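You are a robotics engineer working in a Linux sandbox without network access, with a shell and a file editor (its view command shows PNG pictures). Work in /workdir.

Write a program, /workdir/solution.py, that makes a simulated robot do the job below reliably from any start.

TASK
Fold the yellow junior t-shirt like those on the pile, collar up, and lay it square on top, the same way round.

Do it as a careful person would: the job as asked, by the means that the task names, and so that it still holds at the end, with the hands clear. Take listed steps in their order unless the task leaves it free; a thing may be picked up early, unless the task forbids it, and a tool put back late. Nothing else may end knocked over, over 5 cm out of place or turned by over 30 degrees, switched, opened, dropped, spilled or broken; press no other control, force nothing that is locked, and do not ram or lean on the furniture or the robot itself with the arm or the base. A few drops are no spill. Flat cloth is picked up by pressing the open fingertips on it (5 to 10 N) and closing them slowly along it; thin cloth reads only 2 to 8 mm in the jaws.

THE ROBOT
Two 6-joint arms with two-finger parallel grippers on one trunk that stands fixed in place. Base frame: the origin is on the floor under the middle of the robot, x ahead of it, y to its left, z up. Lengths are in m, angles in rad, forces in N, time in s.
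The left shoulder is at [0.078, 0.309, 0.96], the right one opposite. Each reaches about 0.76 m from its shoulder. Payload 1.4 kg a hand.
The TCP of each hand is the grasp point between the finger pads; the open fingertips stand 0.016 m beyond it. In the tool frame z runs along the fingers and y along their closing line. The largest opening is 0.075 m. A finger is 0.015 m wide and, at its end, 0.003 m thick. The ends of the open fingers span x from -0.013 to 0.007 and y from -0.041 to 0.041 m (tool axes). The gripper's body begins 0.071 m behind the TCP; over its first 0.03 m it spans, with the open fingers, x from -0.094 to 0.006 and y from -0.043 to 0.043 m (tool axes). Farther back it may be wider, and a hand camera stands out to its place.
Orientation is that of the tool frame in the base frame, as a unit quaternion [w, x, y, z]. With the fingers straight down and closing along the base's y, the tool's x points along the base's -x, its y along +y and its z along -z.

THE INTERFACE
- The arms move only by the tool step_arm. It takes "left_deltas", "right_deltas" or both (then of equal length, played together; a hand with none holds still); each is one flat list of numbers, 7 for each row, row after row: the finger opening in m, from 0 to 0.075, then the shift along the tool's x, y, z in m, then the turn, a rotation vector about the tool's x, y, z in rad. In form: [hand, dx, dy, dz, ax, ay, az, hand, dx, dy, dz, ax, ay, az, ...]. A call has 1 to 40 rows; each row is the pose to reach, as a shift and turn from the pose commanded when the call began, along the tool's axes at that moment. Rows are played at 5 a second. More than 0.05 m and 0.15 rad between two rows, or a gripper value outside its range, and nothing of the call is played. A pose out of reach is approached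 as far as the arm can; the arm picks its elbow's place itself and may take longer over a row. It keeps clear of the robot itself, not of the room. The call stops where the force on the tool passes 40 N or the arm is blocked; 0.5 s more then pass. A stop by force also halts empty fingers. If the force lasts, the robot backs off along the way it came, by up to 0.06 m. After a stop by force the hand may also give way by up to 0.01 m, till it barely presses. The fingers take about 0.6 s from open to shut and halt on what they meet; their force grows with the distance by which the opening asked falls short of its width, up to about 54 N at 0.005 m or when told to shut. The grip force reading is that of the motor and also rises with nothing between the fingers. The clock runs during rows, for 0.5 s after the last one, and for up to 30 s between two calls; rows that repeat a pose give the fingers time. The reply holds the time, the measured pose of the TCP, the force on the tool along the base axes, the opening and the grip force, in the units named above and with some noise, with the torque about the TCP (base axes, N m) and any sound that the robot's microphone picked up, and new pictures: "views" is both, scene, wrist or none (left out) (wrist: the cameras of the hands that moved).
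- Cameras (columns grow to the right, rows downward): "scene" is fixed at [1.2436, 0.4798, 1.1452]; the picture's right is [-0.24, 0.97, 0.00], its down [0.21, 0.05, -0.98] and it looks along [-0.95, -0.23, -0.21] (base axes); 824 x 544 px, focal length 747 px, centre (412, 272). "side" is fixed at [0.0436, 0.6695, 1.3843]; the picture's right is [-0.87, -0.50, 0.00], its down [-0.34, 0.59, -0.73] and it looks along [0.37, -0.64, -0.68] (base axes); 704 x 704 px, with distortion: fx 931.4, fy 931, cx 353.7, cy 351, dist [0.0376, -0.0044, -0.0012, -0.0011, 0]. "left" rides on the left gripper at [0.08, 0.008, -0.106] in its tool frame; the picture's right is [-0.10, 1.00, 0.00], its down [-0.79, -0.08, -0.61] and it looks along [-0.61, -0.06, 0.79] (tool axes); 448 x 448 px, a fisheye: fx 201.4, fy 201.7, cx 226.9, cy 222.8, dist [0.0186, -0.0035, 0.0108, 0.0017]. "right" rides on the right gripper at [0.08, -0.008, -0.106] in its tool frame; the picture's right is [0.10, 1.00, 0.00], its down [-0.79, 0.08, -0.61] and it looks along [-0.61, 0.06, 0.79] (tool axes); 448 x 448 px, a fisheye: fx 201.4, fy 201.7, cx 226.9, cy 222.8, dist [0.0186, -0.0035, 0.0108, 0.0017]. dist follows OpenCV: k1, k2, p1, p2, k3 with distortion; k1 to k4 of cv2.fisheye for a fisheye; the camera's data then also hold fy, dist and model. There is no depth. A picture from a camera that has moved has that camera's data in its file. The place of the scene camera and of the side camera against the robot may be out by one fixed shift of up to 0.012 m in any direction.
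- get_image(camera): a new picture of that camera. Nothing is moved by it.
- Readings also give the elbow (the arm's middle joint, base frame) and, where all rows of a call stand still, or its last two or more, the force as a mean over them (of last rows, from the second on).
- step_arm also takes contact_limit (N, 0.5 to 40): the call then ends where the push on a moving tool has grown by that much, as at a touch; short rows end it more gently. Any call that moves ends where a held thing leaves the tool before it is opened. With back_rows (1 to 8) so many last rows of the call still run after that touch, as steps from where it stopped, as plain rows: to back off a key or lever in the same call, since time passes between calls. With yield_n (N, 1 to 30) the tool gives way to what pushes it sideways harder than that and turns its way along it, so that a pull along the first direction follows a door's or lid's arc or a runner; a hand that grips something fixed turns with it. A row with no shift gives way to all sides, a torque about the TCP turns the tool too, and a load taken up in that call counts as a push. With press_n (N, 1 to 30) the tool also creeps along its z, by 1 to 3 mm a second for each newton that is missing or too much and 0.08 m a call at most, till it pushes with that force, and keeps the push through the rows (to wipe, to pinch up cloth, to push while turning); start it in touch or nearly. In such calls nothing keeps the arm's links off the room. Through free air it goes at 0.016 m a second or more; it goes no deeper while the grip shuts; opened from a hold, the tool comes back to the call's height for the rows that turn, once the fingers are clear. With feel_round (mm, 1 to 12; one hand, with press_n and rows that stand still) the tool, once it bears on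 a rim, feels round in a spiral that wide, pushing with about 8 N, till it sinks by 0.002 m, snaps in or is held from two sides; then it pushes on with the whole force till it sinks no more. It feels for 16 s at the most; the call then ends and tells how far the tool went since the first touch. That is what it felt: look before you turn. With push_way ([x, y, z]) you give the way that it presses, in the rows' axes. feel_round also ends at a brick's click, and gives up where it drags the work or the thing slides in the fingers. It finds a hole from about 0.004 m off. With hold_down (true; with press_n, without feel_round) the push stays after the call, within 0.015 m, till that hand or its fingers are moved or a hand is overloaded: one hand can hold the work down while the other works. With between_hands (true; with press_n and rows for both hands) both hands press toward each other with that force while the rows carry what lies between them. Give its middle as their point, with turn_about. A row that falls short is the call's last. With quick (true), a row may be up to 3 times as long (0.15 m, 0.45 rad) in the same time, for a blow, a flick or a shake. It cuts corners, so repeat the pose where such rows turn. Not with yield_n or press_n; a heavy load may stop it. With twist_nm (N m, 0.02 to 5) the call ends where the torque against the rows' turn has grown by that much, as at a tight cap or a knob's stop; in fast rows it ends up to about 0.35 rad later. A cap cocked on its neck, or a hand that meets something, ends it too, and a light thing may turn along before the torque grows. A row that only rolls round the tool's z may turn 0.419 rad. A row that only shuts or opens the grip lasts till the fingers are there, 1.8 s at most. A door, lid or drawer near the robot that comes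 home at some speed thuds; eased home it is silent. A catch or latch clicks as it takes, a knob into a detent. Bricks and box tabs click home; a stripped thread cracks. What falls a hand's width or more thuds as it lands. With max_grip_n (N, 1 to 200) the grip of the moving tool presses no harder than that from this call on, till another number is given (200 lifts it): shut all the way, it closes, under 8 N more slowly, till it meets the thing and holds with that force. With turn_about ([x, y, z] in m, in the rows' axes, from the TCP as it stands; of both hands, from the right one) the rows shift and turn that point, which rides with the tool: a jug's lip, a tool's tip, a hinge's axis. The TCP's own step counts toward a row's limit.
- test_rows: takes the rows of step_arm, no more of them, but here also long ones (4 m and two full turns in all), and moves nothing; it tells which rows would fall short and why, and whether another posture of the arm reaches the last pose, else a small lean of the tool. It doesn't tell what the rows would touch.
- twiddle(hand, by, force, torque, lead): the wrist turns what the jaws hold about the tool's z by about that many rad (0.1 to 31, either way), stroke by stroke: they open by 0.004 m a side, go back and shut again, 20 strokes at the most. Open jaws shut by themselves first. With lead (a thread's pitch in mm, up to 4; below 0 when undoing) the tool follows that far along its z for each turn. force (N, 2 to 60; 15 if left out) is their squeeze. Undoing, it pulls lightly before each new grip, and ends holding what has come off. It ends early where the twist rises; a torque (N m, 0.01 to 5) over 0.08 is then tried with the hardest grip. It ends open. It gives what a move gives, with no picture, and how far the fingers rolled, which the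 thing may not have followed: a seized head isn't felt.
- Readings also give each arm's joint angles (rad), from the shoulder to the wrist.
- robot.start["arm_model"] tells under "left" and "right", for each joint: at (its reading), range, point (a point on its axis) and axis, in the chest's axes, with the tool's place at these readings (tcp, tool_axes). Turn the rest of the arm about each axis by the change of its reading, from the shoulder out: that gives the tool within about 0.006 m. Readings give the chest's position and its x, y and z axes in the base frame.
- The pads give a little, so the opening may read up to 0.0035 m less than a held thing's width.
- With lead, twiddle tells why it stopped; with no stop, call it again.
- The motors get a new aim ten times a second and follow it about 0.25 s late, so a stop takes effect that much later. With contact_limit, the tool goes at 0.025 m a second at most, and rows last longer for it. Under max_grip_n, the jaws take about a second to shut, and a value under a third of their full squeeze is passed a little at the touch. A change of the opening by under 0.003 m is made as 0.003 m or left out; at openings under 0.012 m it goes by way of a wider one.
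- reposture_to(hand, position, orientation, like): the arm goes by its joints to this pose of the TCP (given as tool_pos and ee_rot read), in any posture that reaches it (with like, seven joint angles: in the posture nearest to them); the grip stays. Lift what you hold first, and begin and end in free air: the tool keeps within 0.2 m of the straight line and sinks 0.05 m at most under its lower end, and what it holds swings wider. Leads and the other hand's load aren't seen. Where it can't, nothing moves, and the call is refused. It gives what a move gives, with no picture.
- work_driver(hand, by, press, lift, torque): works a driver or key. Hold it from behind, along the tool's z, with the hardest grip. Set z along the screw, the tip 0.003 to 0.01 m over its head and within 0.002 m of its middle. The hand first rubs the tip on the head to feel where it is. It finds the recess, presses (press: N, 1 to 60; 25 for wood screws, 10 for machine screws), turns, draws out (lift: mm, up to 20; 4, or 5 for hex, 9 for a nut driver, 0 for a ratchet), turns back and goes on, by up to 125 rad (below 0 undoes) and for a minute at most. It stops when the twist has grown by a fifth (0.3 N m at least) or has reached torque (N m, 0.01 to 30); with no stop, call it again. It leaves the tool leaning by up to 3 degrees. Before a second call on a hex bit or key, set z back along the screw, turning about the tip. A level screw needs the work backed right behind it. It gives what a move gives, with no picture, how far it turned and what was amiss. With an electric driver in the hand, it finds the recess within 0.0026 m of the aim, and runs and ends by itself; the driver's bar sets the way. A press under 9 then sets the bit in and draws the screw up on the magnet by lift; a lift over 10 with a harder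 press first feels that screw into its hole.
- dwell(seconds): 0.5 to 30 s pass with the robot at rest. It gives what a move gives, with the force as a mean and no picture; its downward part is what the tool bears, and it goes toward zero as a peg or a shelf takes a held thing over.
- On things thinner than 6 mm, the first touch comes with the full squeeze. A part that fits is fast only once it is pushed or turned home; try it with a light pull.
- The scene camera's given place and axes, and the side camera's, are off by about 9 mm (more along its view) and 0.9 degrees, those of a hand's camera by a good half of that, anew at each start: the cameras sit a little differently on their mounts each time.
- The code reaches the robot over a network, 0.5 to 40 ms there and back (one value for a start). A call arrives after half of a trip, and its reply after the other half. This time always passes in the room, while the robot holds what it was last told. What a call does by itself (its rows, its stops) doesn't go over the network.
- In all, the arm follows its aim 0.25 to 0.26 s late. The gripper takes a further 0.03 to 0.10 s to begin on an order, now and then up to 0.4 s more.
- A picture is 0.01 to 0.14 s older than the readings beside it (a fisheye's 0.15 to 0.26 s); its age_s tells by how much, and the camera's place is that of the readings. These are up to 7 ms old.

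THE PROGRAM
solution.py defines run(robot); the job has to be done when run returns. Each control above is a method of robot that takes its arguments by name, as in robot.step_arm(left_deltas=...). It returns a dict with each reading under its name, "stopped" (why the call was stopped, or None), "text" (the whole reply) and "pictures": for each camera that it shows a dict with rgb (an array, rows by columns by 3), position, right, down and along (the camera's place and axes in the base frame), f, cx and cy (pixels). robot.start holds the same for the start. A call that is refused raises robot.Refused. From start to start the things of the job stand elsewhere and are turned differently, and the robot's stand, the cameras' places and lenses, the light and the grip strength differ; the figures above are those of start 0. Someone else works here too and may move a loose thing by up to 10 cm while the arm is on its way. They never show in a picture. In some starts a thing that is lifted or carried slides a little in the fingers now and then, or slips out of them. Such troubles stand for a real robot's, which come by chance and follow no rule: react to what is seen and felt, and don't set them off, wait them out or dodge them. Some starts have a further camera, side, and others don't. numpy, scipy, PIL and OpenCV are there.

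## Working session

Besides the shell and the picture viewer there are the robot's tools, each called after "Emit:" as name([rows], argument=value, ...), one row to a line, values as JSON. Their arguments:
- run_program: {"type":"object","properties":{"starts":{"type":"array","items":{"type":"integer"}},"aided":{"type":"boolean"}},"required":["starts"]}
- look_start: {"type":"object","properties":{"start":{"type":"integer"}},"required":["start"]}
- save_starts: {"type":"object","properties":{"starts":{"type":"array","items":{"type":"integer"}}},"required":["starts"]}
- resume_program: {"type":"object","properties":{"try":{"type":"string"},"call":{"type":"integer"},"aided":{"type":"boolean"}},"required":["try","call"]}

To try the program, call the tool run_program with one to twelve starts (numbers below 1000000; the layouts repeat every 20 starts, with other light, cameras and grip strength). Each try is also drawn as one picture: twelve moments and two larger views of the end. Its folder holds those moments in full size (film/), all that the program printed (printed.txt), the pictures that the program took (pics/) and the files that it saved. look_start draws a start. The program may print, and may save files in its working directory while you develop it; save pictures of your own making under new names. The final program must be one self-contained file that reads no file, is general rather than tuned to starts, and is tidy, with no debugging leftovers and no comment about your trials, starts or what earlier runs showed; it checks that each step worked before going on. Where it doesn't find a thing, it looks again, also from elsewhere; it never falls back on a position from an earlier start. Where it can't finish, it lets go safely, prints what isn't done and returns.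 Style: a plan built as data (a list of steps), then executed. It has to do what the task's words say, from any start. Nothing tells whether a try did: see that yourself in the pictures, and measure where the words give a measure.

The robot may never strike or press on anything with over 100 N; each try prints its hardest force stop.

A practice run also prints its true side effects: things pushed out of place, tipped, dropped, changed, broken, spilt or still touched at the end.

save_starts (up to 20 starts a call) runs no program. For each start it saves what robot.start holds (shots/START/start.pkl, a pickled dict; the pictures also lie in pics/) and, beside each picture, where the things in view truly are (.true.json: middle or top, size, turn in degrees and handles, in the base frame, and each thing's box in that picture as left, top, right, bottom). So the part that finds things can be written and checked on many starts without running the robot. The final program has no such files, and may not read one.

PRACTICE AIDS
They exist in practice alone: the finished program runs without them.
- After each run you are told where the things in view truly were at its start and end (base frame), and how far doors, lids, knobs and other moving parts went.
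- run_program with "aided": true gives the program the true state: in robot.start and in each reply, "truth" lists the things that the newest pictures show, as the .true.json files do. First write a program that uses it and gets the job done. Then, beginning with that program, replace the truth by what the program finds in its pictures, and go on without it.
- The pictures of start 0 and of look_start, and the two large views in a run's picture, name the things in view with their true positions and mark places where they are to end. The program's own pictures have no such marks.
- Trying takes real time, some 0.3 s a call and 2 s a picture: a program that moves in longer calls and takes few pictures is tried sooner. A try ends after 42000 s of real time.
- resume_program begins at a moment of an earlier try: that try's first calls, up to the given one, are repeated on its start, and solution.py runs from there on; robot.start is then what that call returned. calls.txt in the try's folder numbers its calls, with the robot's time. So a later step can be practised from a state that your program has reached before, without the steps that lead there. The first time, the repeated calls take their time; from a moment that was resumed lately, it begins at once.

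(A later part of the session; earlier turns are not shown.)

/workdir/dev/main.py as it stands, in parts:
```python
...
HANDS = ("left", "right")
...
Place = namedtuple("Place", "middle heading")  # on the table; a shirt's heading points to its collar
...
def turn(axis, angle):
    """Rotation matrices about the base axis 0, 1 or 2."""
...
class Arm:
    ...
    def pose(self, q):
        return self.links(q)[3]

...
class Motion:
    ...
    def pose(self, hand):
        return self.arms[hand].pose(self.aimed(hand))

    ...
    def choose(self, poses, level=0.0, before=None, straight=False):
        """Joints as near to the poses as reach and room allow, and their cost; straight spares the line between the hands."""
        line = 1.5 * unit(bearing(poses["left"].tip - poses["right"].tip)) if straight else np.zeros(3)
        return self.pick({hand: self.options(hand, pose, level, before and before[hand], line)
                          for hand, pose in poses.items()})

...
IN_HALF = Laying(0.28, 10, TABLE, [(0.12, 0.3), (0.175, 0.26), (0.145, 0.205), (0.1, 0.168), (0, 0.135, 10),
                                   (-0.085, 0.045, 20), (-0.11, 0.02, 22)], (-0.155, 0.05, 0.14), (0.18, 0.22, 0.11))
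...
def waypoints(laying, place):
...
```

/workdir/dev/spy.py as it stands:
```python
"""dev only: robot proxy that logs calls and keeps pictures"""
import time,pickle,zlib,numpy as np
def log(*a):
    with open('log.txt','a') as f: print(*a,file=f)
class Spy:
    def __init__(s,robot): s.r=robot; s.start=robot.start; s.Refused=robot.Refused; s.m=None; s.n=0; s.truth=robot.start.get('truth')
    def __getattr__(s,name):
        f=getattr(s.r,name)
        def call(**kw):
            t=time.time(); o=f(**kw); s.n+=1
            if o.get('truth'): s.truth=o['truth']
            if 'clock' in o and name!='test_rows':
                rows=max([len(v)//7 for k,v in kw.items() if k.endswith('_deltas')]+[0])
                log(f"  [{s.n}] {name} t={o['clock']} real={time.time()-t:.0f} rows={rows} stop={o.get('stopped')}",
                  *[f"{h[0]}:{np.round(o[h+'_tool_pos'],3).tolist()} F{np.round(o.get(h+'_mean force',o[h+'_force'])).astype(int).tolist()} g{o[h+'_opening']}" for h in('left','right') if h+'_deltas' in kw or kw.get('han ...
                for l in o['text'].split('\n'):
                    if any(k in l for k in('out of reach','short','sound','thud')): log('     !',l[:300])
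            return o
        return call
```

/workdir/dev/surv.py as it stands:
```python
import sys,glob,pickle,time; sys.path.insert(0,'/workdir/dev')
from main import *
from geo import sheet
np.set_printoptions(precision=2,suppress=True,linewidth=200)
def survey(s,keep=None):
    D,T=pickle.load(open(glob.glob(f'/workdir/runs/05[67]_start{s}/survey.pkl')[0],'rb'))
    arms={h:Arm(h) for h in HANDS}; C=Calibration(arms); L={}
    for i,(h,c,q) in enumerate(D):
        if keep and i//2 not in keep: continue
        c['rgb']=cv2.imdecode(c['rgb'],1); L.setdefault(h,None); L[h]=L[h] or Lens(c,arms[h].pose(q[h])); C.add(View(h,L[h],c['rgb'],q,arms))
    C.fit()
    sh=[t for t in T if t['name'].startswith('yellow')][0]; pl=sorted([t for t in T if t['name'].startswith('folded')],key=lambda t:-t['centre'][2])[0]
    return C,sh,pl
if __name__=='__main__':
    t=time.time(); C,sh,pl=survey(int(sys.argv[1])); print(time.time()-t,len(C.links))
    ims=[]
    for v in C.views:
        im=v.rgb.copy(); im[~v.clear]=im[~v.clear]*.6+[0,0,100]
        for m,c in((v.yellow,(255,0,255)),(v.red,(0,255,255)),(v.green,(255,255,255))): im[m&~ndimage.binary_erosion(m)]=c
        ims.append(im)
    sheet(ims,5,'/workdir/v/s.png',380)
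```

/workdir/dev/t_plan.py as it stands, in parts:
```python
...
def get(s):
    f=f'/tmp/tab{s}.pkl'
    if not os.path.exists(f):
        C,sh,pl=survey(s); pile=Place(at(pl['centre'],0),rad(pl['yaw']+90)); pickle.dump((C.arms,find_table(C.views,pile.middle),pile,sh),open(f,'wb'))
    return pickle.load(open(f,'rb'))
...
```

```bash
cd /workdir; cat src/g_job.py
```

```text
# ---------------------------------------------------------------- the job

# Where the right hand looks round at first (the left mirrors it): fingertip, yaw, tilt, way of the tilt.
SURVEY = [((0.42, -0.14, 0.97), 0, 0, 0), ((0.50, -0.26, 0.98), 95, 15, 0), ((0.56, -0.24, 1.08), 15, 50, 15),
          ((0.60, -0.20, 0.95), -60, 35, 10), ((0.33, -0.20, 0.93), 50, 20, 100), ((0.42, -0.36, 0.97), -105, 0, 0),
          ((0.42, -0.42, 0.99), -15, 20, -105)]


# How cloth is pinched (lean of the fingers, their opening) and drawn taut (step in width, pull on the hands).
Hold = namedtuple("Hold", "lean jaws stride tension")
SLEEVES, HEM, SIDES = Hold(36, 0.05, 0.05, 0.028), Hold(10, 0.035, 0.03, 0.02), Hold(10, 0.032, 0.02, 0.018)
ANY_CLOTH, FOUR_LAYERS = 0.0009, 0.005  # the least that the shut jaws read
ONE_EDGE = 0.0055  # and the most
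STEEP, REACH = 0.62, 0.68  # how far from an arm's base its fingers still point steeply down, and still pinch cloth
PRESS = 8.0  # the fingertips' force when they drag the pile
HEAP = 0.05  # a shirt that covers less area than this lies in a heap


def grips(left, right, hold):
    """The hands' poses to pinch the cloth at two spots."""
    return abreast(at((left + right) / 2, TABLE), bearing(left - right) - np.pi / 2, length(left - right), rad(hold.lean))


class Job:
    log = hook = staticmethod(lambda *a: None)  # DEV

    def __init__(self, robot):
        self.motion = Motion(robot)
        self.arms = self.motion.arms
        self.lenses = {hand: Lens(robot.start["pictures"][hand], self.arms[hand].pose(self.motion.reading(hand)))
                       for hand in HANDS}
        self.calibration = Calibration(self.arms)
        self.table = self.shirt = None  # outlines
        self.middle, self.heading = None, 0.0  # where the loose shirt lies
        self.pile = self.home = None  # where the pile is, and where it belongs
        self.half_site = self.pile_site = None  # where the shirt is folded in half, and where it is laid on the pile
        self.waiting_site = None  # where the pile stands till then, if it is in the way
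        self.way_back = None  # plans the pushes that take the pile home
        self.top_print = None  # once the shirt is on the pile: the pile's place as seen from the shirt's
        self.failures = 0  # how often the present step has failed

    # ---- looking

    def photograph(self, joints, hands=None):
        """Go to these joints and take a picture with each of the hands."""
        self.motion.jaws.update(dict.fromkeys(joints, Lens.JAWS))
        self.motion.glide(joints, hold=2, views="wrist")
        readings = {hand: self.motion.reading(hand) for hand in HANDS}
        views = [View(hand, self.lenses[hand], self.motion.reply["pictures"][hand]["rgb"], readings, self.arms)
                 for hand in hands or joints]
        self.calibration.place(views)
        for view in views:
            self.calibration.add(view)
        return views

    def look(self, points, spots):
        """Look at points from above a spot for each hand; a hand with none keeps out of the way."""
        options = {hand: self.lenses[hand].vantages(self.arms[hand], points, spot) for hand, spot in spots.items()}
        return self.photograph(self.motion.pick({**self.motion.parking(), **options})[0], spots)

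    def nearer_hand(self, point):
        return min(HANDS, key=lambda hand: length(point - self.arms[hand].base))

    def tie(self, sights, z):
        for part in (1, 2):
            self.calibration.tie([sight.view for sight in sights], [sight[part] for sight in sights], z)
        self.calibration.fit()

    def look_everywhere(self):
        views = []
        for tip, yaw, tilt, toward in SURVEY:
            poses = {hand: Pose(np.array(tip) * [1, side, 1] + 0.03 * self.failures * UP,
                                downward(rad(side * yaw + 10 * self.failures), rad(tilt), rad(side * toward)))
                     for hand, side in zip(HANDS, (-1, 1))}
            views += self.photograph(self.motion.choose(poses)[0])
        self.calibration.fit()
        return views

    def survey(self):
        """Look all round: find the arms' errors, the pile, the table and the loose shirt."""
        views = self.look_everywhere()
        sights = agreeing(prints(views, PRINT_LEVEL, (0.4, 0), 1.0), PRINT_LEVEL)
        if not sights:
            raise Setback("the pile is not in sight")
        self.tie(sights, PRINT_LEVEL)
        self.pile = place_of(sights, PRINT_LEVEL)
        self.table = find_table(views, self.pile.middle)
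        self.shirt = Shape(views, Plot(self.pile.middle, 0.7, 0.004), self.table, self.pile)
        self.middle = self.shirt.middle
        self.find_pile(both=True)
        self.choose_sites()

    def choose_sites(self):
        self.way_back = Pusher(self.arms, self.table, self.pile, Pusher.LADEN)
        way_out = Pusher(self.arms, self.table, self.pile, Pusher.BARE, outward=True)
        self.half_site, self.pile_site = folding_sites(self.motion, self.table, way_out, self.way_back)
        self.waiting_site = waiting_site(self.motion, self.table, way_out, self.half_site, self.pile_site)
        self.log('   sites', self.half_site, self.pile_site, self.waiting_site)

    def look_round(self, reach):
        """Look at the loose shirt from four sides."""
        points = at(self.middle, TABLE) + np.vstack([reach * unit(np.arange(8) * np.pi / 4), np.zeros(3)])
        self.calibration.forget_shirts()
        views = []
        for way in rad([45, 135]):
            views += self.look(points, {"left": self.middle + 0.14 * unit(way), "right": self.middle - 0.14 * unit(way)})
        self.calibration.fit()
        return views

    def find_shirt(self, reach, z=None):
        """Find the loose shirt's outline; if its print shows on the level z, give the place that it tells."""
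        views = self.look_round(reach)
        sights = agreeing(prints(views, z, self.middle, 0.18), z) if z else []
        sights = [sight for sight in sights if length(at(sight.view.ground(sight.flag, z), 0) - self.pile.middle) > 0.12]
        if sights:
            self.tie(sights, z)
        try:
            self.shirt = Shape(views, Plot(self.middle, 0.4, 0.002), self.table, self.pile)
        except Setback:
            self.middle = Shape(self.look_everywhere(), Plot(self.middle, 0.8, 0.004), self.table, self.pile).middle
            raise
        self.middle = self.shirt.middle
        return self.shirt.squared(place_of(sights, z)) if sights else None

    # ---- the shirt

    def take(self, spots, jaws, least=ANY_CLOTH, most=np.inf):
        """Pinch the cloth at a spot for each hand; gives the poses taken."""
        spots, cost = self.motion.levelled(spots, Outline(pile_points(self.pile)))
        self.log('   take cost %.2f' % cost)
        if cost > 6:
            raise Setback("the hands cannot reach the shirt")
        self.motion.pinch(spots, jaws)
        self.log('   took', [self.motion.opening(hand) for hand in HANDS])
        if not all(least <= self.motion.opening(hand) <= most for hand in spots):
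            self.hook('missed')
            self.motion.ease(spots)
            raise Setback("a hand got too little cloth or too much")
        return spots

    def carry(self, path, **options):
        """Move the cloth that the hands hold."""
        try:
            self.motion.carry(path, **options)
        except Setback as setback:
            raise Crumpled(setback) from setback
        if min(self.motion.opening(hand) for hand in path[0]) < ANY_CLOTH:
            raise Crumpled("the cloth slipped out of a hand")

    def drawn_near(self, left, right):
        """Two spots on the cloth; one that its own hand cannot reach, the other hand first draws nearer and outward."""
        spots = dict(zip(HANDS, (left, right)))
        for hand, (tip, frame) in grips(left, right, SLEEVES).items():
            base, helper = at(self.arms[hand].base, 0), other(hand)
            if length(spots[hand] - base) > REACH:
                outward = unit(bearing(spots[hand] - spots[helper]))
                spots[hand] = base + STEEP * unit(bearing(spots[hand] + 0.12 * outward - base))
                frame = self.take({helper: Pose(tip, frame)}, SLEEVES.jaws)[helper].frame
                self.carry([{helper: Pose(point, frame)} for point in (tip + 0.025 * UP, at(spots[hand], TABLE + 0.015))])
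                self.motion.let_go([helper])
                self.hook('drawn')
        return spots.values()

    def hang_and_lay(self, left, right, hold, laying, site):
        """Pinch the cloth at two spots, lift it, draw it taut by feel, and lay it down."""
        width = length(left - right)
        spots = self.take(grips(left, right, hold), hold.jaws, most=ONE_EDGE + 0.001 * self.failures)
        path = [{hand: Pose(tip + height * UP, frame) for hand, (tip, frame) in spots.items()} for height in (0.02, 0.14)]
        while width < 0.56:
            self.carry(path + waypoints(laying._replace(width=width), site)[:1])
            excess = self.motion.tension() - hold.tension
            self.log('   width %.3f tension %.3f' % (width, excess + hold.tension))
            if excess > -0.008:
                width -= np.clip(excess / 0.6, -0.02, 0.04)
                break
            path, width = [], width + hold.stride
        self.hook('hang')
        self.carry(waypoints(laying._replace(width=width), site))
        self.motion.let_go(HANDS)
        self.laid(laying, site)

    def laid(self, laying, site):
        self.middle, self.heading = site.middle + np.mean(laying.distances) * unit(site.heading), site.heading

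    def open_site(self):
        return spreading_site(self.motion, self.table, [self.pile], BY_SLEEVES)[0]

    def open_out(self):
        """Hang the shirt up by its sleeves, and lay it down with the hem toward the robot."""
        seen = self.find_shirt(0.12) if self.shirt.area < HEAP else self.find_shirt(0.2, TABLE + 0.008)
        self.hook('heap')
        inset, cuff = (0.011, 0.005, 0.017, 0.023)[self.failures], self.shirt.cuff()
        if self.shirt.covers(Place(self.middle, self.heading), -0.13, 0.13, 0.12) > 0.995 or (seen and self.shirt.area > HEAP):
            ways = (seen.heading if seen else self.heading) + np.array([1.4, -1.4])
            spots = [self.shirt.outermost(way) - 2 * inset * unit(way) for way in ways]
        else:
            corner, along, inward = cuff or (self.shirt.farthest(self.middle), 0, 0)
            far = self.shirt.farthest(corner)
            way = (corner - far) / length(corner - far)
            spots = corner + (0.03 * along + 0.017 * inward if cuff else -inset * way), far + inset * way
        self.hang_and_lay(*self.drawn_near(*sorted(spots, key=bearing, reverse=True)), SLEEVES, BY_SLEEVES, self.open_site())

    def spread(self):
        """Hang the shirt up by its hem, and lay it out flat with the collar away from the robot."""
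        site, _ = spreading_site(self.motion, self.table, [self.pile, self.waiting_site or self.pile_site], BY_HEM)
        self.find_shirt(0.18)
        self.hook('hem')
        left, right = self.shirt.end(self.heading)
        if length(left - right) < 0.2:
            raise Crumpled("the hem does not lie open")
        across = (left - right) / length(left - right)
        inward, inset = np.cross(across, UP), 0.02 + 0.006 * self.failures
        self.hang_and_lay(left + inset * (inward - across), right + inset * (inward + across), HEM, BY_HEM, site)

    def find_print(self, reach, z):
        seen = self.find_shirt(reach, z)
        self.hook('print')
        if not seen:
            raise Crumpled("the print does not show")
        return seen

    def fold_in_half(self):
        """Lift the shirt by the line across its middle, and lay it down with the collar half on top."""
        middle, heading = seen = self.find_print(0.2, TABLE + 0.005)
        line = crosswise(Place(middle - 0.124 * unit(heading), heading))
        edges = np.array(self.shirt.span(line, 0.02))
        self.log('   flat', seen, edges, self.shirt.covers(seen, -0.26, 0.055, 0.135), self.shirt.area)
        if self.shirt.covers(seen, -0.26, 0.055, 0.135) < 0.98 - 0.02 * self.failures or np.ptp(edges) > 0.37:
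            raise Crumpled("the shirt does not lie flat")
        self.hang_and_lay(*(line.middle + edge * unit(line.heading) for edge in edges + [0.022, -0.022]),
                          SIDES, IN_HALF, clear_of(self.pile, IN_HALF, self.half_site))

    def draw_onto_table(self):
        """Where the fold had to be laid over the table's edge, press on the shirt and draw it on, collar first."""
        if not unborne(self.table, self.half_site):
            return
        for _ in range(3):
            middle, heading = seen = self.find_print(0.17, TABLE + 0.015)
            self.log('   unborne', seen, unborne(self.table, seen))
            if unborne(self.table, seen) < 0.004:
                return
            spot = Pose(at(middle + 0.035 * unit(heading), TABLE), downward(heading))
            spots, _ = self.motion.levelled({"left": spot}, Outline(pile_points(self.pile)))
            self.motion.drag("left", spots["left"], unit(heading), unborne(self.table, seen) + DRAWN_ON, 5.0, jaws=0.074)
        raise Setback("the fold hangs over the table's edge")

    def fold_onto_pile(self):
        """Lift the shirt by one fold line, so that this side falls behind, and lay it on the pile over the other."""
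        self.find_pile(both=True)
        seen = self.find_print(0.17, TABLE + 0.015)
        back, front = self.shirt.span(seen, 0.08)
        self.log('   half', seen, back, front, self.shirt.span(seen, 0.2), self.shirt.covers(seen, back + 0.012, 0.05, 0.135))
        if not 0.21 < np.ptp(self.shirt.span(seen, 0.2)) < 0.26 or self.shirt.covers(seen, back + 0.012, 0.05, 0.135) < 0.96:
            raise Crumpled("the shirt is not folded in half")
        left = unit(seen.heading + np.pi / 2)
        aside = np.mean(self.shirt.span(Place(seen.middle + (back + 0.03) * unit(seen.heading), bearing(left)), 0.008))
        seen = seen._replace(middle=seen.middle + np.clip(0.7 * aside + 0.003, -0.008, 0.008) * left)  # both flaps alike
        edge = self.shirt.span(Place(seen.middle + FOLD_LINE * left, seen.heading), 0.02)[0]
        grip = edge + 0.085 - 0.004 * self.failures
        self.log('   edge %.3f aside %.3f' % (edge, aside))
        held = Place(seen.middle + grip * unit(seen.heading), seen.heading)
        goal = Place(self.pile.middle + (grip - (front + back) / 2 + 0.013) * unit(self.pile.heading), self.pile.heading)
        path = waypoints(ON_PILE, crosswise(goal))
        self.take(side_grip(held), 0.074, FOUR_LAYERS - 0.0004 * self.failures)
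        self.carry(waypoints(BY_SIDE, crosswise(held)) + path[:1])
        self.hook('hang')
        self.carry(path[1:], speed=0.11, exact=True)
        self.motion.let_go(HANDS, 0.025)
        self.middle, self.top_print = self.pile.middle, (np.zeros(3), 0.0)

    def inspect(self):
        """Look how the folded shirt lies on the pile; gives the spots where it stands up."""
        z, views = PILE_TOP + 0.025, self.look_round(0.15)
        sights = agreeing(prints(views, z, self.middle, 0.1), z)
        self.hook('laid')
        if not sights:
            raise Setback("the print does not show")
        seen = place_of(sights, z)
        self.top_print = (self.pile.middle - seen.middle) @ turn(2, seen.heading), wrap(self.pile.heading - seen.heading)
        self.log('   top print', self.top_print)
        return bulges(views, self.pile)

    def pat_down(self):
        """Pat the folded shirt till it lies even."""
        for _ in range(2):
            spots = self.inspect()
            self.log('   bulges', [np.round((spot - self.pile.middle) @ turn(2, self.pile.heading) * 1000)[:2] for spot in spots])
            if not spots:
                return
            for spot in spots[:5]:
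                self.motion.pat(at(spot, PILE_TOP + 0.004), Outline(pile_points(self.pile)))
        self.inspect()

    def free_hands(self):
        """Lay down what the hands still hold, let go and rise. One hand alone draws the cloth out across the robot's front."""
        shut = [hand for hand in HANDS if self.motion.jaws[hand] == 0]
        holding = [hand for hand in shut if self.motion.opening(hand) >= ANY_CLOTH]
        if any(self.motion.height(hand) > TABLE + 0.11 for hand in holding):
            site, width = self.open_site(), length(self.motion.pose("left").tip - self.motion.pose("right").tip)
            self.motion.rise(HANDS)
            if len(holding) == 1:
                way, width = site.heading + (np.pi / 2 if "left" in holding else -np.pi / 2), 0
                site = Place(site.middle + 0.1 * unit(site.heading) - 0.08 * unit(way), way)
                self.motion.glide({other(holding[0]): self.arms[other(holding[0])].parked})
            path = waypoints(BY_SLEEVES._replace(width=width), site)
            self.motion.carry([{hand: poses[hand] for hand in holding} for poses in path])
            self.laid(BY_SLEEVES, site)
        if shut:
            self.motion.let_go(shut)
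        self.motion.rise(HANDS)

    # ---- the pile

    def find_pile(self, both=False):
        """Look where the pile has got to, from further sides if need be."""
        z = PRINT_LEVEL if self.top_print is None else PILE_TOP + 0.02
        middle, hand = self.pile.middle, self.nearer_hand(self.pile.middle)
        points = rectangle(self.pile, -0.09, 0.04, 0.07) + z * UP
        self.calibration.forget_shirts()
        for aside in ([0, 0, 0], [0.1, -0.08, 0], [-0.1, -0.08, 0], [0, 0.12, 0]):
            views = self.look(points, {hand: middle + aside})
            if both:
                views += self.look(points, {other(hand): middle + aside})
            sights = agreeing(prints(views, z, middle, 0.18), z)
            if sights:
                if len(sights) > 1 and self.top_print is None:
                    self.tie(sights, z)
                seen = place_of(sights, z)
                offset, swing = self.top_print or (np.zeros(3), 0)
                self.pile = Place(seen.middle + turn(2, seen.heading) @ offset, seen.heading + swing)
                return
        raise Setback("the pile is not in sight")

    def push_pile(self, pusher):
        """Push the pile, stroke by stroke, till no stroke takes it nearer to its goal."""
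        for _ in range(20):
            best = pusher.next_stroke(self.pile)
            if not best:
                break
            stroke, hand, path = best
            pusher.failed.append(contact(self.pile, stroke)[0])
            self.motion.push(hand, *path)
            pusher.failed.pop()
            self.pile = pushed(self.pile, stroke)
            self.log('   stroke', hand, stroke, self.pile)
            self.find_pile()
            self.hook('pushed')

    def check_pile(self, goal, tolerance):
        away, askew = misplacement(self.pile, goal)
        if away > tolerance or askew > rad(25):
            raise Setback("the pile is not where it should be")

    def drag_pile(self, goal):
        """Press on the pile as near to its middle as steep fingers reach, and draw it a little way toward a point."""
        hand, top = self.nearer_hand(self.pile.middle), Outline(pile_points(self.pile))
        outward, way = self.pile.middle - at(self.arms[hand].base, 0), unit(bearing(goal - self.pile.middle))
        point = at(self.pile.middle - max(0, 1 - STEEP / length(outward)) * outward, PILE_TOP)
        distances = np.arange(0.02, 0.07, 0.005)
        distances = distances[top.depth(point + np.outer(distances, way)) > 0.022]  # fingers that slip stay on the pile
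        if len(distances):
            distance = min(distances[-1], length(goal - self.pile.middle))
            spots, _ = self.motion.levelled({hand: Pose(point, downward(bearing(outward)))}, top)
            self.log('    drag', hand, distance, np.degrees(np.arccos(-spots[hand].frame[2, 2])))
            self.motion.drag(hand, spots[hand], way, distance, PRESS)
            self.pile = self.pile._replace(middle=self.pile.middle + distance * way)
            self.find_pile()
            self.hook('pushed')

    def slide_pile(self, waiting):
        """Take the pile to where it waits, or to where the shirt is laid on it, unless it is there."""
        self.find_pile()
        if self.home is None:
            self.home = self.pile
            if misplacement(self.way_back.goal, self.home)[0] > 0.015:
                self.choose_sites()
        site = waiting and self.waiting_site or self.pile_site
        away, askew = misplacement(self.pile, site)
        if away > 0.03 or askew > rad(15):
            self.find_shirt(0.2)
            berth = (0.03, 60) if self.shirt.area < HEAP else (0.01, 10)  # a brushed heap would hide its cuff
            pusher = Pusher(self.arms, self.table, site, Pusher.BARE, Obstacle(self.shirt.outline(), *berth))
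            for reluctance in (Pusher.DRAGGING, 0.2):
                goal = pusher.drag_goal(self.pile, reluctance)
                for _ in range(6):
                    if length(goal - self.pile.middle) > 0.025:
                        self.drag_pile(goal)
                self.push_pile(pusher)
            self.check_pile(site, 0.045 + 0.015 * self.failures)

    def room_to_spread(self):
        if self.waiting_site:
            self.slide_pile(waiting=True)

    def room_to_fold(self):
        self.slide_pile(waiting=True)

    def fetch_pile(self):
        self.slide_pile(waiting=False)

    def return_pile(self):
        if self.home:
            self.find_pile()
            self.push_pile(self.way_back)
            self.check_pile(self.home, 0.04)
```

```bash
cd /workdir; cat dev/devrun.py; cat dev/driver.py; cat dev/build.py
```

```text
"""dev only: checkpoints and logging around the job"""
import sys,os,glob,pickle,copyreg,time,traceback; sys.path.insert(0,'/workdir/dev')
import main
from main import *
from spy import Spy,log
np.set_printoptions(precision=3,suppress=True,linewidth=200)
def P(p): return '(%.3f %.3f %.0f)'%(*p.middle[:2],np.degrees(wrap(p.heading)))
def truth(job):
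    T=job.motion.robot.truth or []
    sh=[t for t in T if t['name'].startswith('yellow')]; pl=sorted([t for t in T if t['name'].startswith('folded')],key=lambda t:-t['centre'][2])
    return (sh[0] if sh else None),(Place(at(pl[0]['centre'],0),rad(pl[0]['yaw']+90)) if pl else None)
class Pk(pickle.Pickler):
    def __init__(s,f,keep): super().__init__(f); s.keep=keep
    def reducer_override(s,o):
        if isinstance(o,Spy): return (type(None),())
        if isinstance(o,View) and not any(o is k for k in s.keep): return (copyreg._reconstructor,(View,object,None),{k:v for k,v in o.__dict__.items() if k not in('rgb','clear','yellow','red','green')})
        return NotImplemented
def key(r): return '%.1f_%.3f_%.3f'%(r['clock'],r['left_tool_pos'][0],r['right_tool_pos'][1])
def save(job,tag,extra=None,keep=8):
    r=job.motion.reply; job.motion.reply={k:v for k,v in r.items() if k!='pictures'}
    with open(f'ck_{tag}_{key(r)}.pkl','wb') as f: Pk(f,job.calibration.views[-keep:]).dump((job,extra,job.motion.robot.n,job.motion.robot.truth))
    job.motion.reply=r; log(f'== CK {tag} call {job.motion.robot.n} t={r["clock"]}')
def start(robot):
    spy=Spy(robot)
    if robot.start['clock']==0: return Job(spy),None
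    s=os.getcwd().split('_start')[1]; c=[]
    for f in glob.glob(f'/workdir/runs/*_start{s}/ck_*.pkl'):
        t,x,y=map(float,f[:-4].split('_')[-3:]); c.append((abs(t-robot.start['clock'])*.002+abs(x-robot.start['left_tool_pos'][0])+abs(y-robot.start['right_tool_pos'][1]),-os.path.getmtime(f),f))
    d,_,f=min(c); job,extra,spy.n,_=pickle.load(open(f,'rb')); log('resumed',f,d)
    job.motion.robot=spy; job.motion.reply=robot.start
    return job,extra
def load(run,tag):
    f=sorted(glob.glob(f'/workdir/runs/{run}/ck_{tag}_*.pkl'),key=os.path.getmtime)[-1]; job,extra,n,T=pickle.load(open(f,'rb'))
    class R: truth=T
    for a in job.arms.values():
        if len(a.errors)==18: a.errors=np.r_[a.errors,0,0,0]; a.nominal_base=a.__dict__.pop('base')
    job.motion.robot=R; return job,extra
def L(job): return [(*t['centre'][:2],(t['yaw']+270)%360-180) for t in sorted([t for t in job.motion.robot.truth if t['name'].startswith('folded')],key=lambda t:-t['centre'][2])]
def layers(job): return ' '.join('(%.3f %.3f %.0f)'%l for l in L(job))

def brief(job):
    sh,_=truth(job)
    return 'open %.2f hem %s sleeves %s neck %s'%(sh['lies_open'],*[np.array(sh['own_corners'])[k:k+2].tolist() for k in(0,2)],sh['neck'])+' corners %s top %s'%(sh['corners'],sh['top_z']) if sh else '-'
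def hook(job,tag):
    if tag=='hang': job.motion.robot.get_image(camera='scene'); job.motion.robot.get_image(camera='right')
    elif tag=='setback': job.motion.robot.get_image(camera='scene'); return
    elif tag=='pushed': log('  pile',P(job.pile),'true',layers(job)); return
    else: log('  truth',brief(job),'pile',P(job.pile),layers(job))
    job.count=getattr(job,'count',0)+1; save(job,tag+(str(job.count) if tag=='hang' else ''),keep=4)
Job.log=Motion.log=staticmethod(log); Job.hook=hook

def steps(job,*names):
    try:
        for n in names: log('>>',n); getattr(job,n)()
        log('>> done')
    except Exception as e:
        log('>> FAILED',repr(e),traceback.format_exc()[-600:])
    import resource; log('mem',resource.getrusage(0).ru_maxrss//1024,'cpu',round(time.process_time()))
def number(): return int(os.getcwd().split('_start')[1].split('_')[0])

def go(job,first=0):
    job.__dict__.setdefault('failures',0)
    try: execute(job,first); log('>> done')
    except Exception as e: log('>> CRASH',repr(e),traceback.format_exc()[-900:])
    log('  final',brief(job),layers(job))

def snap(m):
    for c in HANDS: m.robot.get_image(camera=c)
def closeups():
    take,lg=Job.take,Motion.let_go
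    def take2(s,*a,**k): take(s,*a,**k); snap(s.motion)
    def let_go(m,hands,*a): snap(m); lg(m,hands,*a); snap(m)
    Job.take=take2; Motion.let_go=let_go

def lay(job,path,film=False,speed=.11,width=.16,lean=20,**kw):
    """from the 'hang' checkpoint of the last fold"""
    m=job.motion; mid=(m.pose('left').tip+m.pose('right').tip)/2; u=unit(job.pile.heading)
    goal=Place(job.pile.middle+((mid-job.pile.middle)@u)*u,job.pile.heading)
    W=[waypoints(Laying(width,lean,PILE_TOP,[p[:3]],(0,0),0),crosswise(Place(goal.middle+(p[3] if len(p)>3 else 0)*u,goal.heading)))[0] for p in path]
    for part in ([[w] for w in W] if film else [W]):
        job.carry(part,speed=speed,exact=True,**kw)
        if film:
            m.robot.get_image(camera='scene')
            log('   at',*[np.round((m.arms[h].pose(m.reached(h)).tip-at(job.pile.middle,PILE_TOP))@turn(2,job.pile.heading-np.pi/2),3) for h in HANDS],*[np.round(np.degrees(np.arcsin(m.pose(h).frame[:,2]@unit(job.pile.heading-np.pi/2)))) for h in HANDS])
    m.let_go(HANDS,.025); job.middle,job.top_print=job.pile.middle,(np.zeros(3),0.); job.inspect()
def runno(): return int(os.path.basename(os.getcwd()).split('_')[0])
def report(m,paths):
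    for h,(p,f) in paths.items():
        w=bearing(p.tip[1]-p.tip[0]); T=[t for t in m.trace if t[0]==h]; e=np.array([t[1]-t[2] for t in T])
        W=bearing(np.array([f[max(1,min(k,5))] for k in range(7)])) if len(paths)==1 else np.full(7,w)
        ends=Pusher.FINGERTIPS@p.frame[3].T; lead=ends[(ends@unit(W[3])).argmax()]; z=p.frame[3][:,2]; I=lambda v:np.round(np.asarray(v)).astype(int).tolist()
        log('    how',dict(z=I(e[:6,2]*1e3),al=I((e*unit(W)).sum(1)[:6]*1e3),lead=I((lead[2]-ends[:,2].min())*1e3),tilt=I(np.degrees(np.arctan2(z@unit(W[3]),-z[2]))),lean=I(np.degrees(np.arctan2(z@unit(W[3]+np.pi/2),-z[2]))),cam=I(np.degrees(wrap(bearing(-p.frame[3][:,0]*-1)-W[3]))),end=I(T[5][1][:2]*1e3)))
Motion.report=report

def lay2(job,path=None,film=False,speed=.11,back=0.,**kw):
    """from the 'hang' checkpoint of the last fold, with the stops after the first"""
    m=job.motion; mid=(m.pose('left').tip+m.pose('right').tip)/2; u=unit(job.pile.heading)
    goal=Place(job.pile.middle+((mid-job.pile.middle)@u-.005-back)*u,job.pile.heading)
    W=waypoints(ON_PILE._replace(path=path or ON_PILE.path[1:],**kw),crosswise(goal))
    for part in ([[w] for w in W] if film else [W]):
        job.carry(part,speed=speed,exact=True)
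        if film:
            m.robot.get_image(camera=film)
            log('   at',*[np.round((m.arms[h].pose(m.reached(h)).tip-at(job.pile.middle,PILE_TOP))@turn(2,job.pile.heading-np.pi/2),3) for h in HANDS],*[np.round(np.degrees(np.arcsin(m.pose(h).frame[:,2]@unit(job.pile.heading-np.pi/2)))) for h in HANDS])
    m.let_go(HANDS,.025); job.middle,job.top_print=job.pile.middle,(np.zeros(3),0.); job.inspect()
import sys; sys.path.insert(0,'/workdir/dev')
from devrun import *
def run(robot):
    job,_=start(robot); go(job)
"""join src/*.py into dev/main.py (with dev hooks) and dev/final.py (without)"""
import glob,re
s='\n\n'.join(open(f).read() for f in sorted(glob.glob('/workdir/src/*.py')))
open('/workdir/dev/main.py','w').write(s.replace("    number = 0\n    while number","    while number"))
s=s.replace('  # DEV\n\n\ndef execute','  # DEV\ndef execute')
s=''.join(l for l in s.splitlines(True) if not re.search(r'# DEV|(self|job)\.(log|hook)\(',l))
s=re.sub(r'(class \w+:\n)\n',r'\1',s)
open('/workdir/dev/final.py','w').write(s)
```

```bash
cd /workdir/dev; cat t_plan.py | head -30; cat t_w5.py; cat > /tmp/t1.py <<'E'
from devrun import *
import t_plan
job=t_plan.get(4)
m=job.motion
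for A in [(.41,.16,65),(.435,.16,55),(.46,.16,55),(.46,.12,55),(.41,.12,55),(.46,.18,45),(.485,.18,45),(.435,.04,55),(.46,0.0,55)]:
    site=Place(np.array([A[0],A[1],0]),rad(A[2]))
    print(A)
    before=None
    for w in waypoints(IN_HALF._replace(width=.29),site):
        q,c=m.choose(w,before=before); before=q
        s=''
        for h in HANDS:
            p=m.arms[h].pose(q[h]); 
            # rotation in site axes
            r=np.degrees(Rotation.from_matrix(p.frame@w[h].frame.T).as_rotvec()@turn(2,site.heading))
            s+='  %s tip %s dev(ahead,left,up) %s'%(h[0],np.round(w[h].tip,2),np.round(r))
        print('   %.2f'%c,s)
E
PYTHONPATH=. python3 /tmp/t1.py
```

```text
from surv import *
class M(Motion):
    def __init__(s,arms): s.arms=arms; s.aim={h:arms[h].parked for h in HANDS}
P=lambda p:'(%.2f %.2f %d)'%(*p.middle[:2],np.degrees(p.heading))
import os
def get(s):
    f=f'/tmp/tab{s}.pkl'
    if not os.path.exists(f):
        C,sh,pl=survey(s); pile=Place(at(pl['centre'],0),rad(pl['yaw']+90)); pickle.dump((C.arms,find_table(C.views,pile.middle),pile,sh),open(f,'wb'))
    return pickle.load(open(f,'rb'))
def sim(pu,p):
    L=[]
    for k in range(14):
        r=pu.next_stroke(p)
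        if r is None: break
        st,h,(po,f)=r; z=po.frame[2][:,2]; L.append('%s%d:%d/%d'%(h[0],st.face,st.distance*1e3,np.degrees(np.arctan2(z@unit(bearing(f[2])),-z[2])))); p=pushed(p,st)
    d,an=misplacement(p,pu.goal); return f'{" ".join(L)} left {d:.3f} {np.degrees(an):.0f}',p
if __name__=='__main__':
  for s in map(int,sys.argv[1:]):
    arms,T,pile,sh=get(s); m=M(arms)
    t=time.time(); pu=Pusher(arms,T,pile,Pusher.LADEN); po=Pusher(arms,T,pile,Pusher.BARE,outward=True); t0=time.time()-t; t=time.time(); A,B=folding_sites(m,T,po,pu); c=[float(q.remaining(Place(B.middle[None],B.heading[None]))[0]) for q in(po,pu)]; t=time.time()-t
    S1=spreading_site(m,T,[pile],BY_SLEEVES,-.02,.02); S2=spreading_site(m,T,[pile,B],BY_HEM,.08,.19)
    print(f'{s} pile {P(pile)} S1 {P(S1)} S2 {P(S2)} A {P(A)} B {P(B)} cost {c[0]:.2f} {c[1]:.2f} {t0:.0f}+{t:.0f}s')
    pb=Pusher(arms,T,B,Pusher.BARE); c=pb.remaining(select(pile,None))[0]; o,p=sim(pb,pile._replace(middle=(g:=pb.drag_goal(pile)))); o='%.2f %s '%(c,g)+o; print('    out',o,'| back',sim(pu,p)[0],flush=True)
from t_plan import *
for n in map(int,sys.argv[1:]):
    arms,T,pile,sh=get(n); m=M(arms)
    pu=Pusher(arms,T,pile,Pusher.LADEN); po=Pusher(arms,T,pile,Pusher.BARE,outward=True); A,B=folding_sites(m,T,po,pu); W=waiting_site(m,T,po,A,B)
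    u=unborne(T,A); D=Place(A.middle+(u+DRAWN_ON)*(u>0)*unit(A.heading),A.heading)
    print(n,P(pile),'A',P(A),'unborne %.3f'%u,'margin %.3f'%T.depth(rectangle(A,-.118,0,FOLD_LINE)).min(),'B',P(B),'W',W and P(W),'ov %.3f'%overlap(IN_HALF,D,B,0),[round(m.choose(p)[1],1) for p in waypoints(IN_HALF._replace(width=.3),A)[:2]],flush=True)Traceback (most recent call last):
  File "/tmp/t1.py", line 1, in <module>
    from devrun import *
  File "/workdir/dev/devrun.py", line 3, in <module>
    import main
  File "/workdir/dev/main.py", line 6, in <module>
    import cv2
ModuleNotFoundError: No module named 'cv2'
```

```bash
cd /workdir/dev; sed -i 's/^job=t_plan.get(4)/arms,T,pile,sh=t_plan.get(4)/; s/^m=job.motion/m=t_plan.M(arms)/' /tmp/t1.py; PYTHONPATH=.:$PYTHONPATH python3 /tmp/t1.py; grep -h "sites" ../runs/109_start*/log.txt | cut -c1-260
```

```text
(0.41, 0.16, 65)
   1.41   l tip [0.33 0.33 1.04] dev(ahead,left,up) [-3. -2.  0.]  r tip [0.59 0.21 1.04] dev(ahead,left,up) [-25. -63.   0.]
   2.83   l tip [0.35 0.38 1.  ] dev(ahead,left,up) [-0. -0. -0.]  r tip [0.62 0.26 1.  ] dev(ahead,left,up) [-31. -87.  -0.]
   1.52   l tip [0.34 0.35 0.94] dev(ahead,left,up) [3. 2. 0.]  r tip [0.6  0.23 0.94] dev(ahead,left,up) [-24. -64.   0.]
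   0.90   l tip [0.32 0.31 0.91] dev(ahead,left,up) [ 4.  2. -0.]  r tip [0.58 0.19 0.91] dev(ahead,left,up) [-19. -48.  -0.]
   0.37   l tip [0.28 0.22 0.87] dev(ahead,left,up) [11.  9. -0.]  r tip [0.54 0.1  0.87] dev(ahead,left,up) [ -8. -18.  -2.]
   0.54   l tip [0.24 0.14 0.78] dev(ahead,left,up) [26. 18. -0.]  r tip [0.51 0.02 0.78] dev(ahead,left,up) [ 6.  8. -6.]
   0.60   l tip [0.23 0.12 0.76] dev(ahead,left,up) [35. 12. -0.]  r tip [ 0.49 -0.    0.76] dev(ahead,left,up) [ 9. 12. -8.]
(0.435, 0.16, 55)
   1.41   l tip [0.39 0.34 1.04] dev(ahead,left,up) [-3. -3. -0.]  r tip [0.62 0.18 1.04] dev(ahead,left,up) [-17. -66.  -0.]
   3.67   l tip [0.42 0.39 1.  ] dev(ahead,left,up) [-3. -3.  0.]  r tip [0.65 0.22 1.  ] dev(ahead,left,up) [-22. -89.  -0.]
   1.50   l tip [0.4  0.36 0.94] dev(ahead,left,up) [3. 3. 0.]  r tip [0.64 0.2  0.94] dev(ahead,left,up) [-17. -66.   0.]
   0.90   l tip [0.37 0.33 0.91] dev(ahead,left,up) [6. 5. 0.]  r tip [0.61 0.16 0.91] dev(ahead,left,up) [-13. -50.  -0.]
   0.36   l tip [0.32 0.24 0.87] dev(ahead,left,up) [ 8. 12. -0.]  r tip [0.55 0.08 0.87] dev(ahead,left,up) [ -6. -19.   0.]
   0.34   l tip [0.27 0.17 0.78] dev(ahead,left,up) [20.  9. -0.]  r tip [0.51 0.01 0.78] dev(ahead,left,up) [ 3.  8. -0.]
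   0.30   l tip [0.25 0.15 0.76] dev(ahead,left,up) [21. 15. -0.]  r tip [ 0.49 -0.01  0.76] dev(ahead,left,up) [ 4. 11.  0.]
(0.46, 0.16, 55)
   1.76   l tip [0.41 0.34 1.04] dev(ahead,left,up) [-3. -3.  0.]  r tip [0.65 0.18 1.04] dev(ahead,left,up) [-21. -73.  -0.]
   9.72   l tip [0.44 0.39 1.  ] dev(ahead,left,up) [-3. -3. -0.]  r tip [0.68 0.22 1.  ] dev(ahead,left,up) [-23. -89.  -0.]
   2.06   l tip [0.42 0.36 0.94] dev(ahead,left,up) [ 3.  3. -0.]  r tip [0.66 0.2  0.94] dev(ahead,left,up) [-21. -77.  -0.]
   1.19   l tip [0.4  0.33 0.91] dev(ahead,left,up) [ 6.  5. -0.]  r tip [0.64 0.16 0.91] dev(ahead,left,up) [-17. -58.  -0.]
   0.46   l tip [0.34 0.24 0.87] dev(ahead,left,up) [ 8. 12. -0.]  r tip [0.58 0.08 0.87] dev(ahead,left,up) [ -8. -23.  -0.]
   0.26   l tip [0.29 0.17 0.78] dev(ahead,left,up) [11.  9. -0.]  r tip [0.53 0.01 0.78] dev(ahead,left,up) [1. 4. 0.]
   0.15   l tip [0.28 0.15 0.76] dev(ahead,left,up) [16.  8. -0.]  r tip [ 0.52 -0.01  0.76] dev(ahead,left,up) [3. 7. 0.]
(0.46, 0.12, 55)
   1.41   l tip [0.41 0.3  1.04] dev(ahead,left,up) [-3. -2. -0.]  r tip [0.65 0.14 1.04] dev(ahead,left,up) [-21. -65.   0.]
   2.46   l tip [0.44 0.35 1.  ] dev(ahead,left,up) [-3. -3. -0.]  r tip [0.68 0.18 1.  ] dev(ahead,left,up) [-17. -83.   0.]
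   1.46   l tip [0.42 0.32 0.94] dev(ahead,left,up) [ 3.  2. -0.]  r tip [0.66 0.16 0.94] dev(ahead,left,up) [-21. -65.  -0.]
   0.90   l tip [0.4  0.29 0.91] dev(ahead,left,up) [7. 4. 0.]  r tip [0.64 0.12 0.91] dev(ahead,left,up) [-17. -49.  -0.]
   0.35   l tip [0.34 0.2  0.87] dev(ahead,left,up) [ 9. 11. -0.]  r tip [0.58 0.04 0.87] dev(ahead,left,up) [ -7. -19.  -0.]
   0.24   l tip [0.29 0.13 0.78] dev(ahead,left,up) [ 8.  8. -0.]  r tip [ 0.53 -0.03  0.78] dev(ahead,left,up) [ 3.  4. -3.]
   0.17   l tip [0.28 0.11 0.76] dev(ahead,left,up) [10. 15. -0.]  r tip [ 0.52 -0.05  0.76] dev(ahead,left,up) [ 5.  8. -4.]
(0.41, 0.12, 55)
   0.96   l tip [0.36 0.3  1.04] dev(ahead,left,up) [-3. -2. -0.]  r tip [0.6  0.14 1.04] dev(ahead,left,up) [-15. -54.   0.]
   1.50   l tip [0.39 0.35 1.  ] dev(ahead,left,up) [-0. -0. -0.]  r tip [0.63 0.18 1.  ] dev(ahead,left,up) [-17. -66.  -0.]
   1.00   l tip [0.37 0.32 0.94] dev(ahead,left,up) [ 3.  3. -0.]  r tip [0.61 0.16 0.94] dev(ahead,left,up) [-15. -54.   0.]
   0.58   l tip [0.35 0.29 0.91] dev(ahead,left,up) [7. 4. 0.]  r tip [0.59 0.12 0.91] dev(ahead,left,up) [-11. -38.  -0.]
   0.25   l tip [0.29 0.2  0.87] dev(ahead,left,up) [ 6.  9. -0.]  r tip [0.53 0.04 0.87] dev(ahead,left,up) [-3. -8.  0.]
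   0.57   l tip [0.24 0.13 0.78] dev(ahead,left,up) [26. 13. -0.]  r tip [ 0.48 -0.03  0.78] dev(ahead,left,up) [ 6. 15. -0.]
   0.67   l tip [0.23 0.11 0.76] dev(ahead,left,up) [33. 17. -0.]  r tip [ 0.47 -0.05  0.76] dev(ahead,left,up) [15. 12. -3.]
(0.46, 0.18, 45)
   1.60   l tip [0.44 0.37 1.04] dev(ahead,left,up) [-5. -7. -0.]  r tip [0.65 0.16 1.04] dev(ahead,left,up) [ -8. -72.   0.]
   7.63   l tip [0.48 0.41 1.  ] dev(ahead,left,up) [-4. -7. -0.]  r tip [0.69 0.2  1.  ] dev(ahead,left,up) [-10. -91.   0.]
   1.76   l tip [0.46 0.39 0.94] dev(ahead,left,up) [ 2.  3. -0.]  r tip [0.67 0.18 0.94] dev(ahead,left,up) [ -0. -72.   0.]
   1.05   l tip [0.43 0.35 0.91] dev(ahead,left,up) [ 5.  6. -0.]  r tip [0.63 0.15 0.91] dev(ahead,left,up) [ -7. -56.  -0.]
   0.44   l tip [0.36 0.28 0.87] dev(ahead,left,up) [12. 11.  0.]  r tip [0.56 0.08 0.87] dev(ahead,left,up) [ -3. -20.  -0.]
   0.32   l tip [0.3  0.22 0.78] dev(ahead,left,up) [11. 14. -0.]  r tip [0.5  0.02 0.78] dev(ahead,left,up) [1. 8. 0.]
   0.15   l tip [0.28 0.2  0.76] dev(ahead,left,up) [ 8. 12. -0.]  r tip [ 0.48 -0.    0.76] dev(ahead,left,up) [ 2. 12. -0.]
(0.485, 0.18, 45)
   1.99   l tip [0.47 0.37 1.04] dev(ahead,left,up) [ -7. -10.  -0.]  r tip [0.67 0.16 1.04] dev(ahead,left,up) [-11. -79.  -0.]
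   13.87   l tip [0.51 0.41 1.  ] dev(ahead,left,up) [ -6. -10.   0.]  r tip [0.71 0.2  1.  ] dev(ahead,left,up) [-12. -91.   0.]
   3.95   l tip [0.48 0.39 0.94] dev(ahead,left,up) [ 0.  0. -0.]  r tip [0.69 0.18 0.94] dev(ahead,left,up) [-12. -87.   0.]
   1.25   l tip [0.45 0.35 0.91] dev(ahead,left,up) [ 5.  6. -0.]  r tip [0.66 0.15 0.91] dev(ahead,left,up) [ -8. -59.   0.]
   0.50   l tip [0.38 0.28 0.87] dev(ahead,left,up) [15. 13.  0.]  r tip [0.59 0.08 0.87] dev(ahead,left,up) [ -4. -24.   0.]
   0.35   l tip [0.32 0.22 0.78] dev(ahead,left,up) [18.  9.  0.]  r tip [0.53 0.02 0.78] dev(ahead,left,up) [1. 4. 0.]
   0.12   l tip [0.3  0.2  0.76] dev(ahead,left,up) [11.  5.  0.]  r tip [ 0.51 -0.    0.76] dev(ahead,left,up) [2. 8. 0.]
(0.435, 0.04, 55)
   0.83   l tip [0.39 0.22 1.04] dev(ahead,left,up) [-4. -1. -0.]  r tip [0.62 0.06 1.04] dev(ahead,left,up) [-20. -48.   0.]
   1.15   l tip [0.42 0.27 1.  ] dev(ahead,left,up) [-0. -0.  0.]  r tip [0.65 0.1  1.  ] dev(ahead,left,up) [-21. -56.   0.]
   0.74   l tip [0.4  0.24 0.94] dev(ahead,left,up) [4. 2. 0.]  r tip [0.64 0.08 0.94] dev(ahead,left,up) [-18. -45.   0.]
   0.44   l tip [0.37 0.21 0.91] dev(ahead,left,up) [8. 2. 0.]  r tip [0.61 0.04 0.91] dev(ahead,left,up) [-14. -33.   0.]
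   0.19   l tip [0.32 0.12 0.87] dev(ahead,left,up) [8. 8. 0.]  r tip [ 0.55 -0.04  0.87] dev(ahead,left,up) [-3. -7. -4.]
   0.33   l tip [0.27 0.05 0.78] dev(ahead,left,up) [16. 12.  0.]  r tip [ 0.51 -0.11  0.78] dev(ahead,left,up) [  9.  13. -10.]
   0.38   l tip [0.25 0.03 0.76] dev(ahead,left,up) [19. 19.  0.]  r tip [ 0.49 -0.13  0.76] dev(ahead,left,up) [ 10.  13. -12.]
(0.46, 0.0, 55)
   0.83   l tip [0.41 0.18 1.04] dev(ahead,left,up) [-4. -1. -0.]  r tip [0.65 0.02 1.04] dev(ahead,left,up) [-23. -47.  -2.]
   1.15   l tip [0.44 0.23 1.  ] dev(ahead,left,up) [-0. -0. -0.]  r tip [0.68 0.06 1.  ] dev(ahead,left,up) [-25. -55.  -0.]
   0.74   l tip [0.42 0.2  0.94] dev(ahead,left,up) [8. 3. 0.]  r tip [0.66 0.04 0.94] dev(ahead,left,up) [-20. -43.  -1.]
   0.46   l tip [0.4  0.17 0.91] dev(ahead,left,up) [ 8.  2. -0.]  r tip [ 0.64 -0.    0.91] dev(ahead,left,up) [-16. -32.  -3.]
   0.18   l tip [0.34 0.08 0.87] dev(ahead,left,up) [ 8.  8. -0.]  r tip [ 0.58 -0.08  0.87] dev(ahead,left,up) [-2. -5. -9.]
   0.21   l tip [0.29 0.01 0.78] dev(ahead,left,up) [6. 7. 0.]  r tip [ 0.53 -0.15  0.78] dev(ahead,left,up) [ 12.  13. -16.]
   0.23   l tip [ 0.28 -0.01  0.76] dev(ahead,left,up) [13. 12.  0.]  r tip [ 0.52 -0.17  0.76] dev(ahead,left,up) [ 13.  14. -19.]
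   sites Place(middle=array([0.56, 0.02, 0.  ]), heading=np.float64(0.6108652381980153)) Place(middle=array([0.4 , 0.32, 0.  ]), heading=np.float64(1.7453292519943295)) Place(middle=array([0.38, 0.64, 0.  ]), heading=np.float64(0.2617993877991494))
   sites Place(middle=array([0.535, 0.02 , 0.   ]), heading=np.float64(0.9599310885968813)) Place(middle=array([ 0.4 , -0.28,  0.  ]), heading=np.float64(1.3962634015954636)) None
   sites Place(middle=array([0.385, 0.16 , 0.   ]), heading=np.float64(1.3089969389957472)) Place(middle=array([ 0.58, -0.14,  0.  ]), heading=np.float64(1.7453292519943295)) None
   sites Place(middle=array([0.385, 0.16 , 0.   ]), heading=np.float64(1.3089969389957472)) Place(middle=array([ 0.58, -0.14,  0.  ]), heading=np.float64(1.7453292519943295)) None
   sites Place(middle=array([0.485, 0.04 , 0.   ]), heading=np.float64(0.9599310885968813)) Place(middle=array([ 0.43, -0.28,  0.  ]), heading=np.float64(1.2217304763960306)) None
   sites Place(middle=array([0.485, 0.06 , 0.   ]), heading=np.float64(0.9599310885968813)) Place(middle=array([ 0.43, -0.26,  0.  ]), heading=np.float64(1.2217304763960306)) None
   sites Place(middle=array([0.485, 0.06 , 0.   ]), heading=np.float64(0.9599310885968813)) Place(middle=array([ 0.43, -0.26,  0.  ]), heading=np.float64(1.2217304763960306)) None
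   sites Place(middle=array([0.485, 0.04 , 0.   ]), heading=np.float64(0.9599310885968813)) Place(middle=array([ 0.43, -0.28,  0.  ]), heading=np.float64(1.2217304763960306)) None
   sites Place(middle=array([0.485, 0.06 , 0.   ]), heading=np.float64(0.9599310885968813)) Place(middle=array([ 0.43, -0.26,  0.  ]), heading=np.float64(1.2217304763960306)) None
   sites Place(middle=array([0.41, 0.14, 0.  ]), heading=np.float64(1.1344640137963142)) Place(middle=array([ 0.58, -0.18,  0.  ]), heading=np.float64(1.7453292519943295)) None
   sites Place(middle=array([0.385, 0.16 , 0.   ]), heading=np.float64(1.3089969389957472)) Place(middle=array([ 0.58, -0.14,  0.  ]), heading=np.float64(1.7453292519943295)) None
   sites Place(middle=array([0.56, 0.02, 0.  ]), heading=np.float64(0.6108652381980153)) Place(middle=array([0.4 , 0.32, 0.  ]), heading=np.float64(1.7453292519943295)) Place(middle=array([0.64, 0.66, 0.  ]), heading=np.float64(2.6179938779914944))
```

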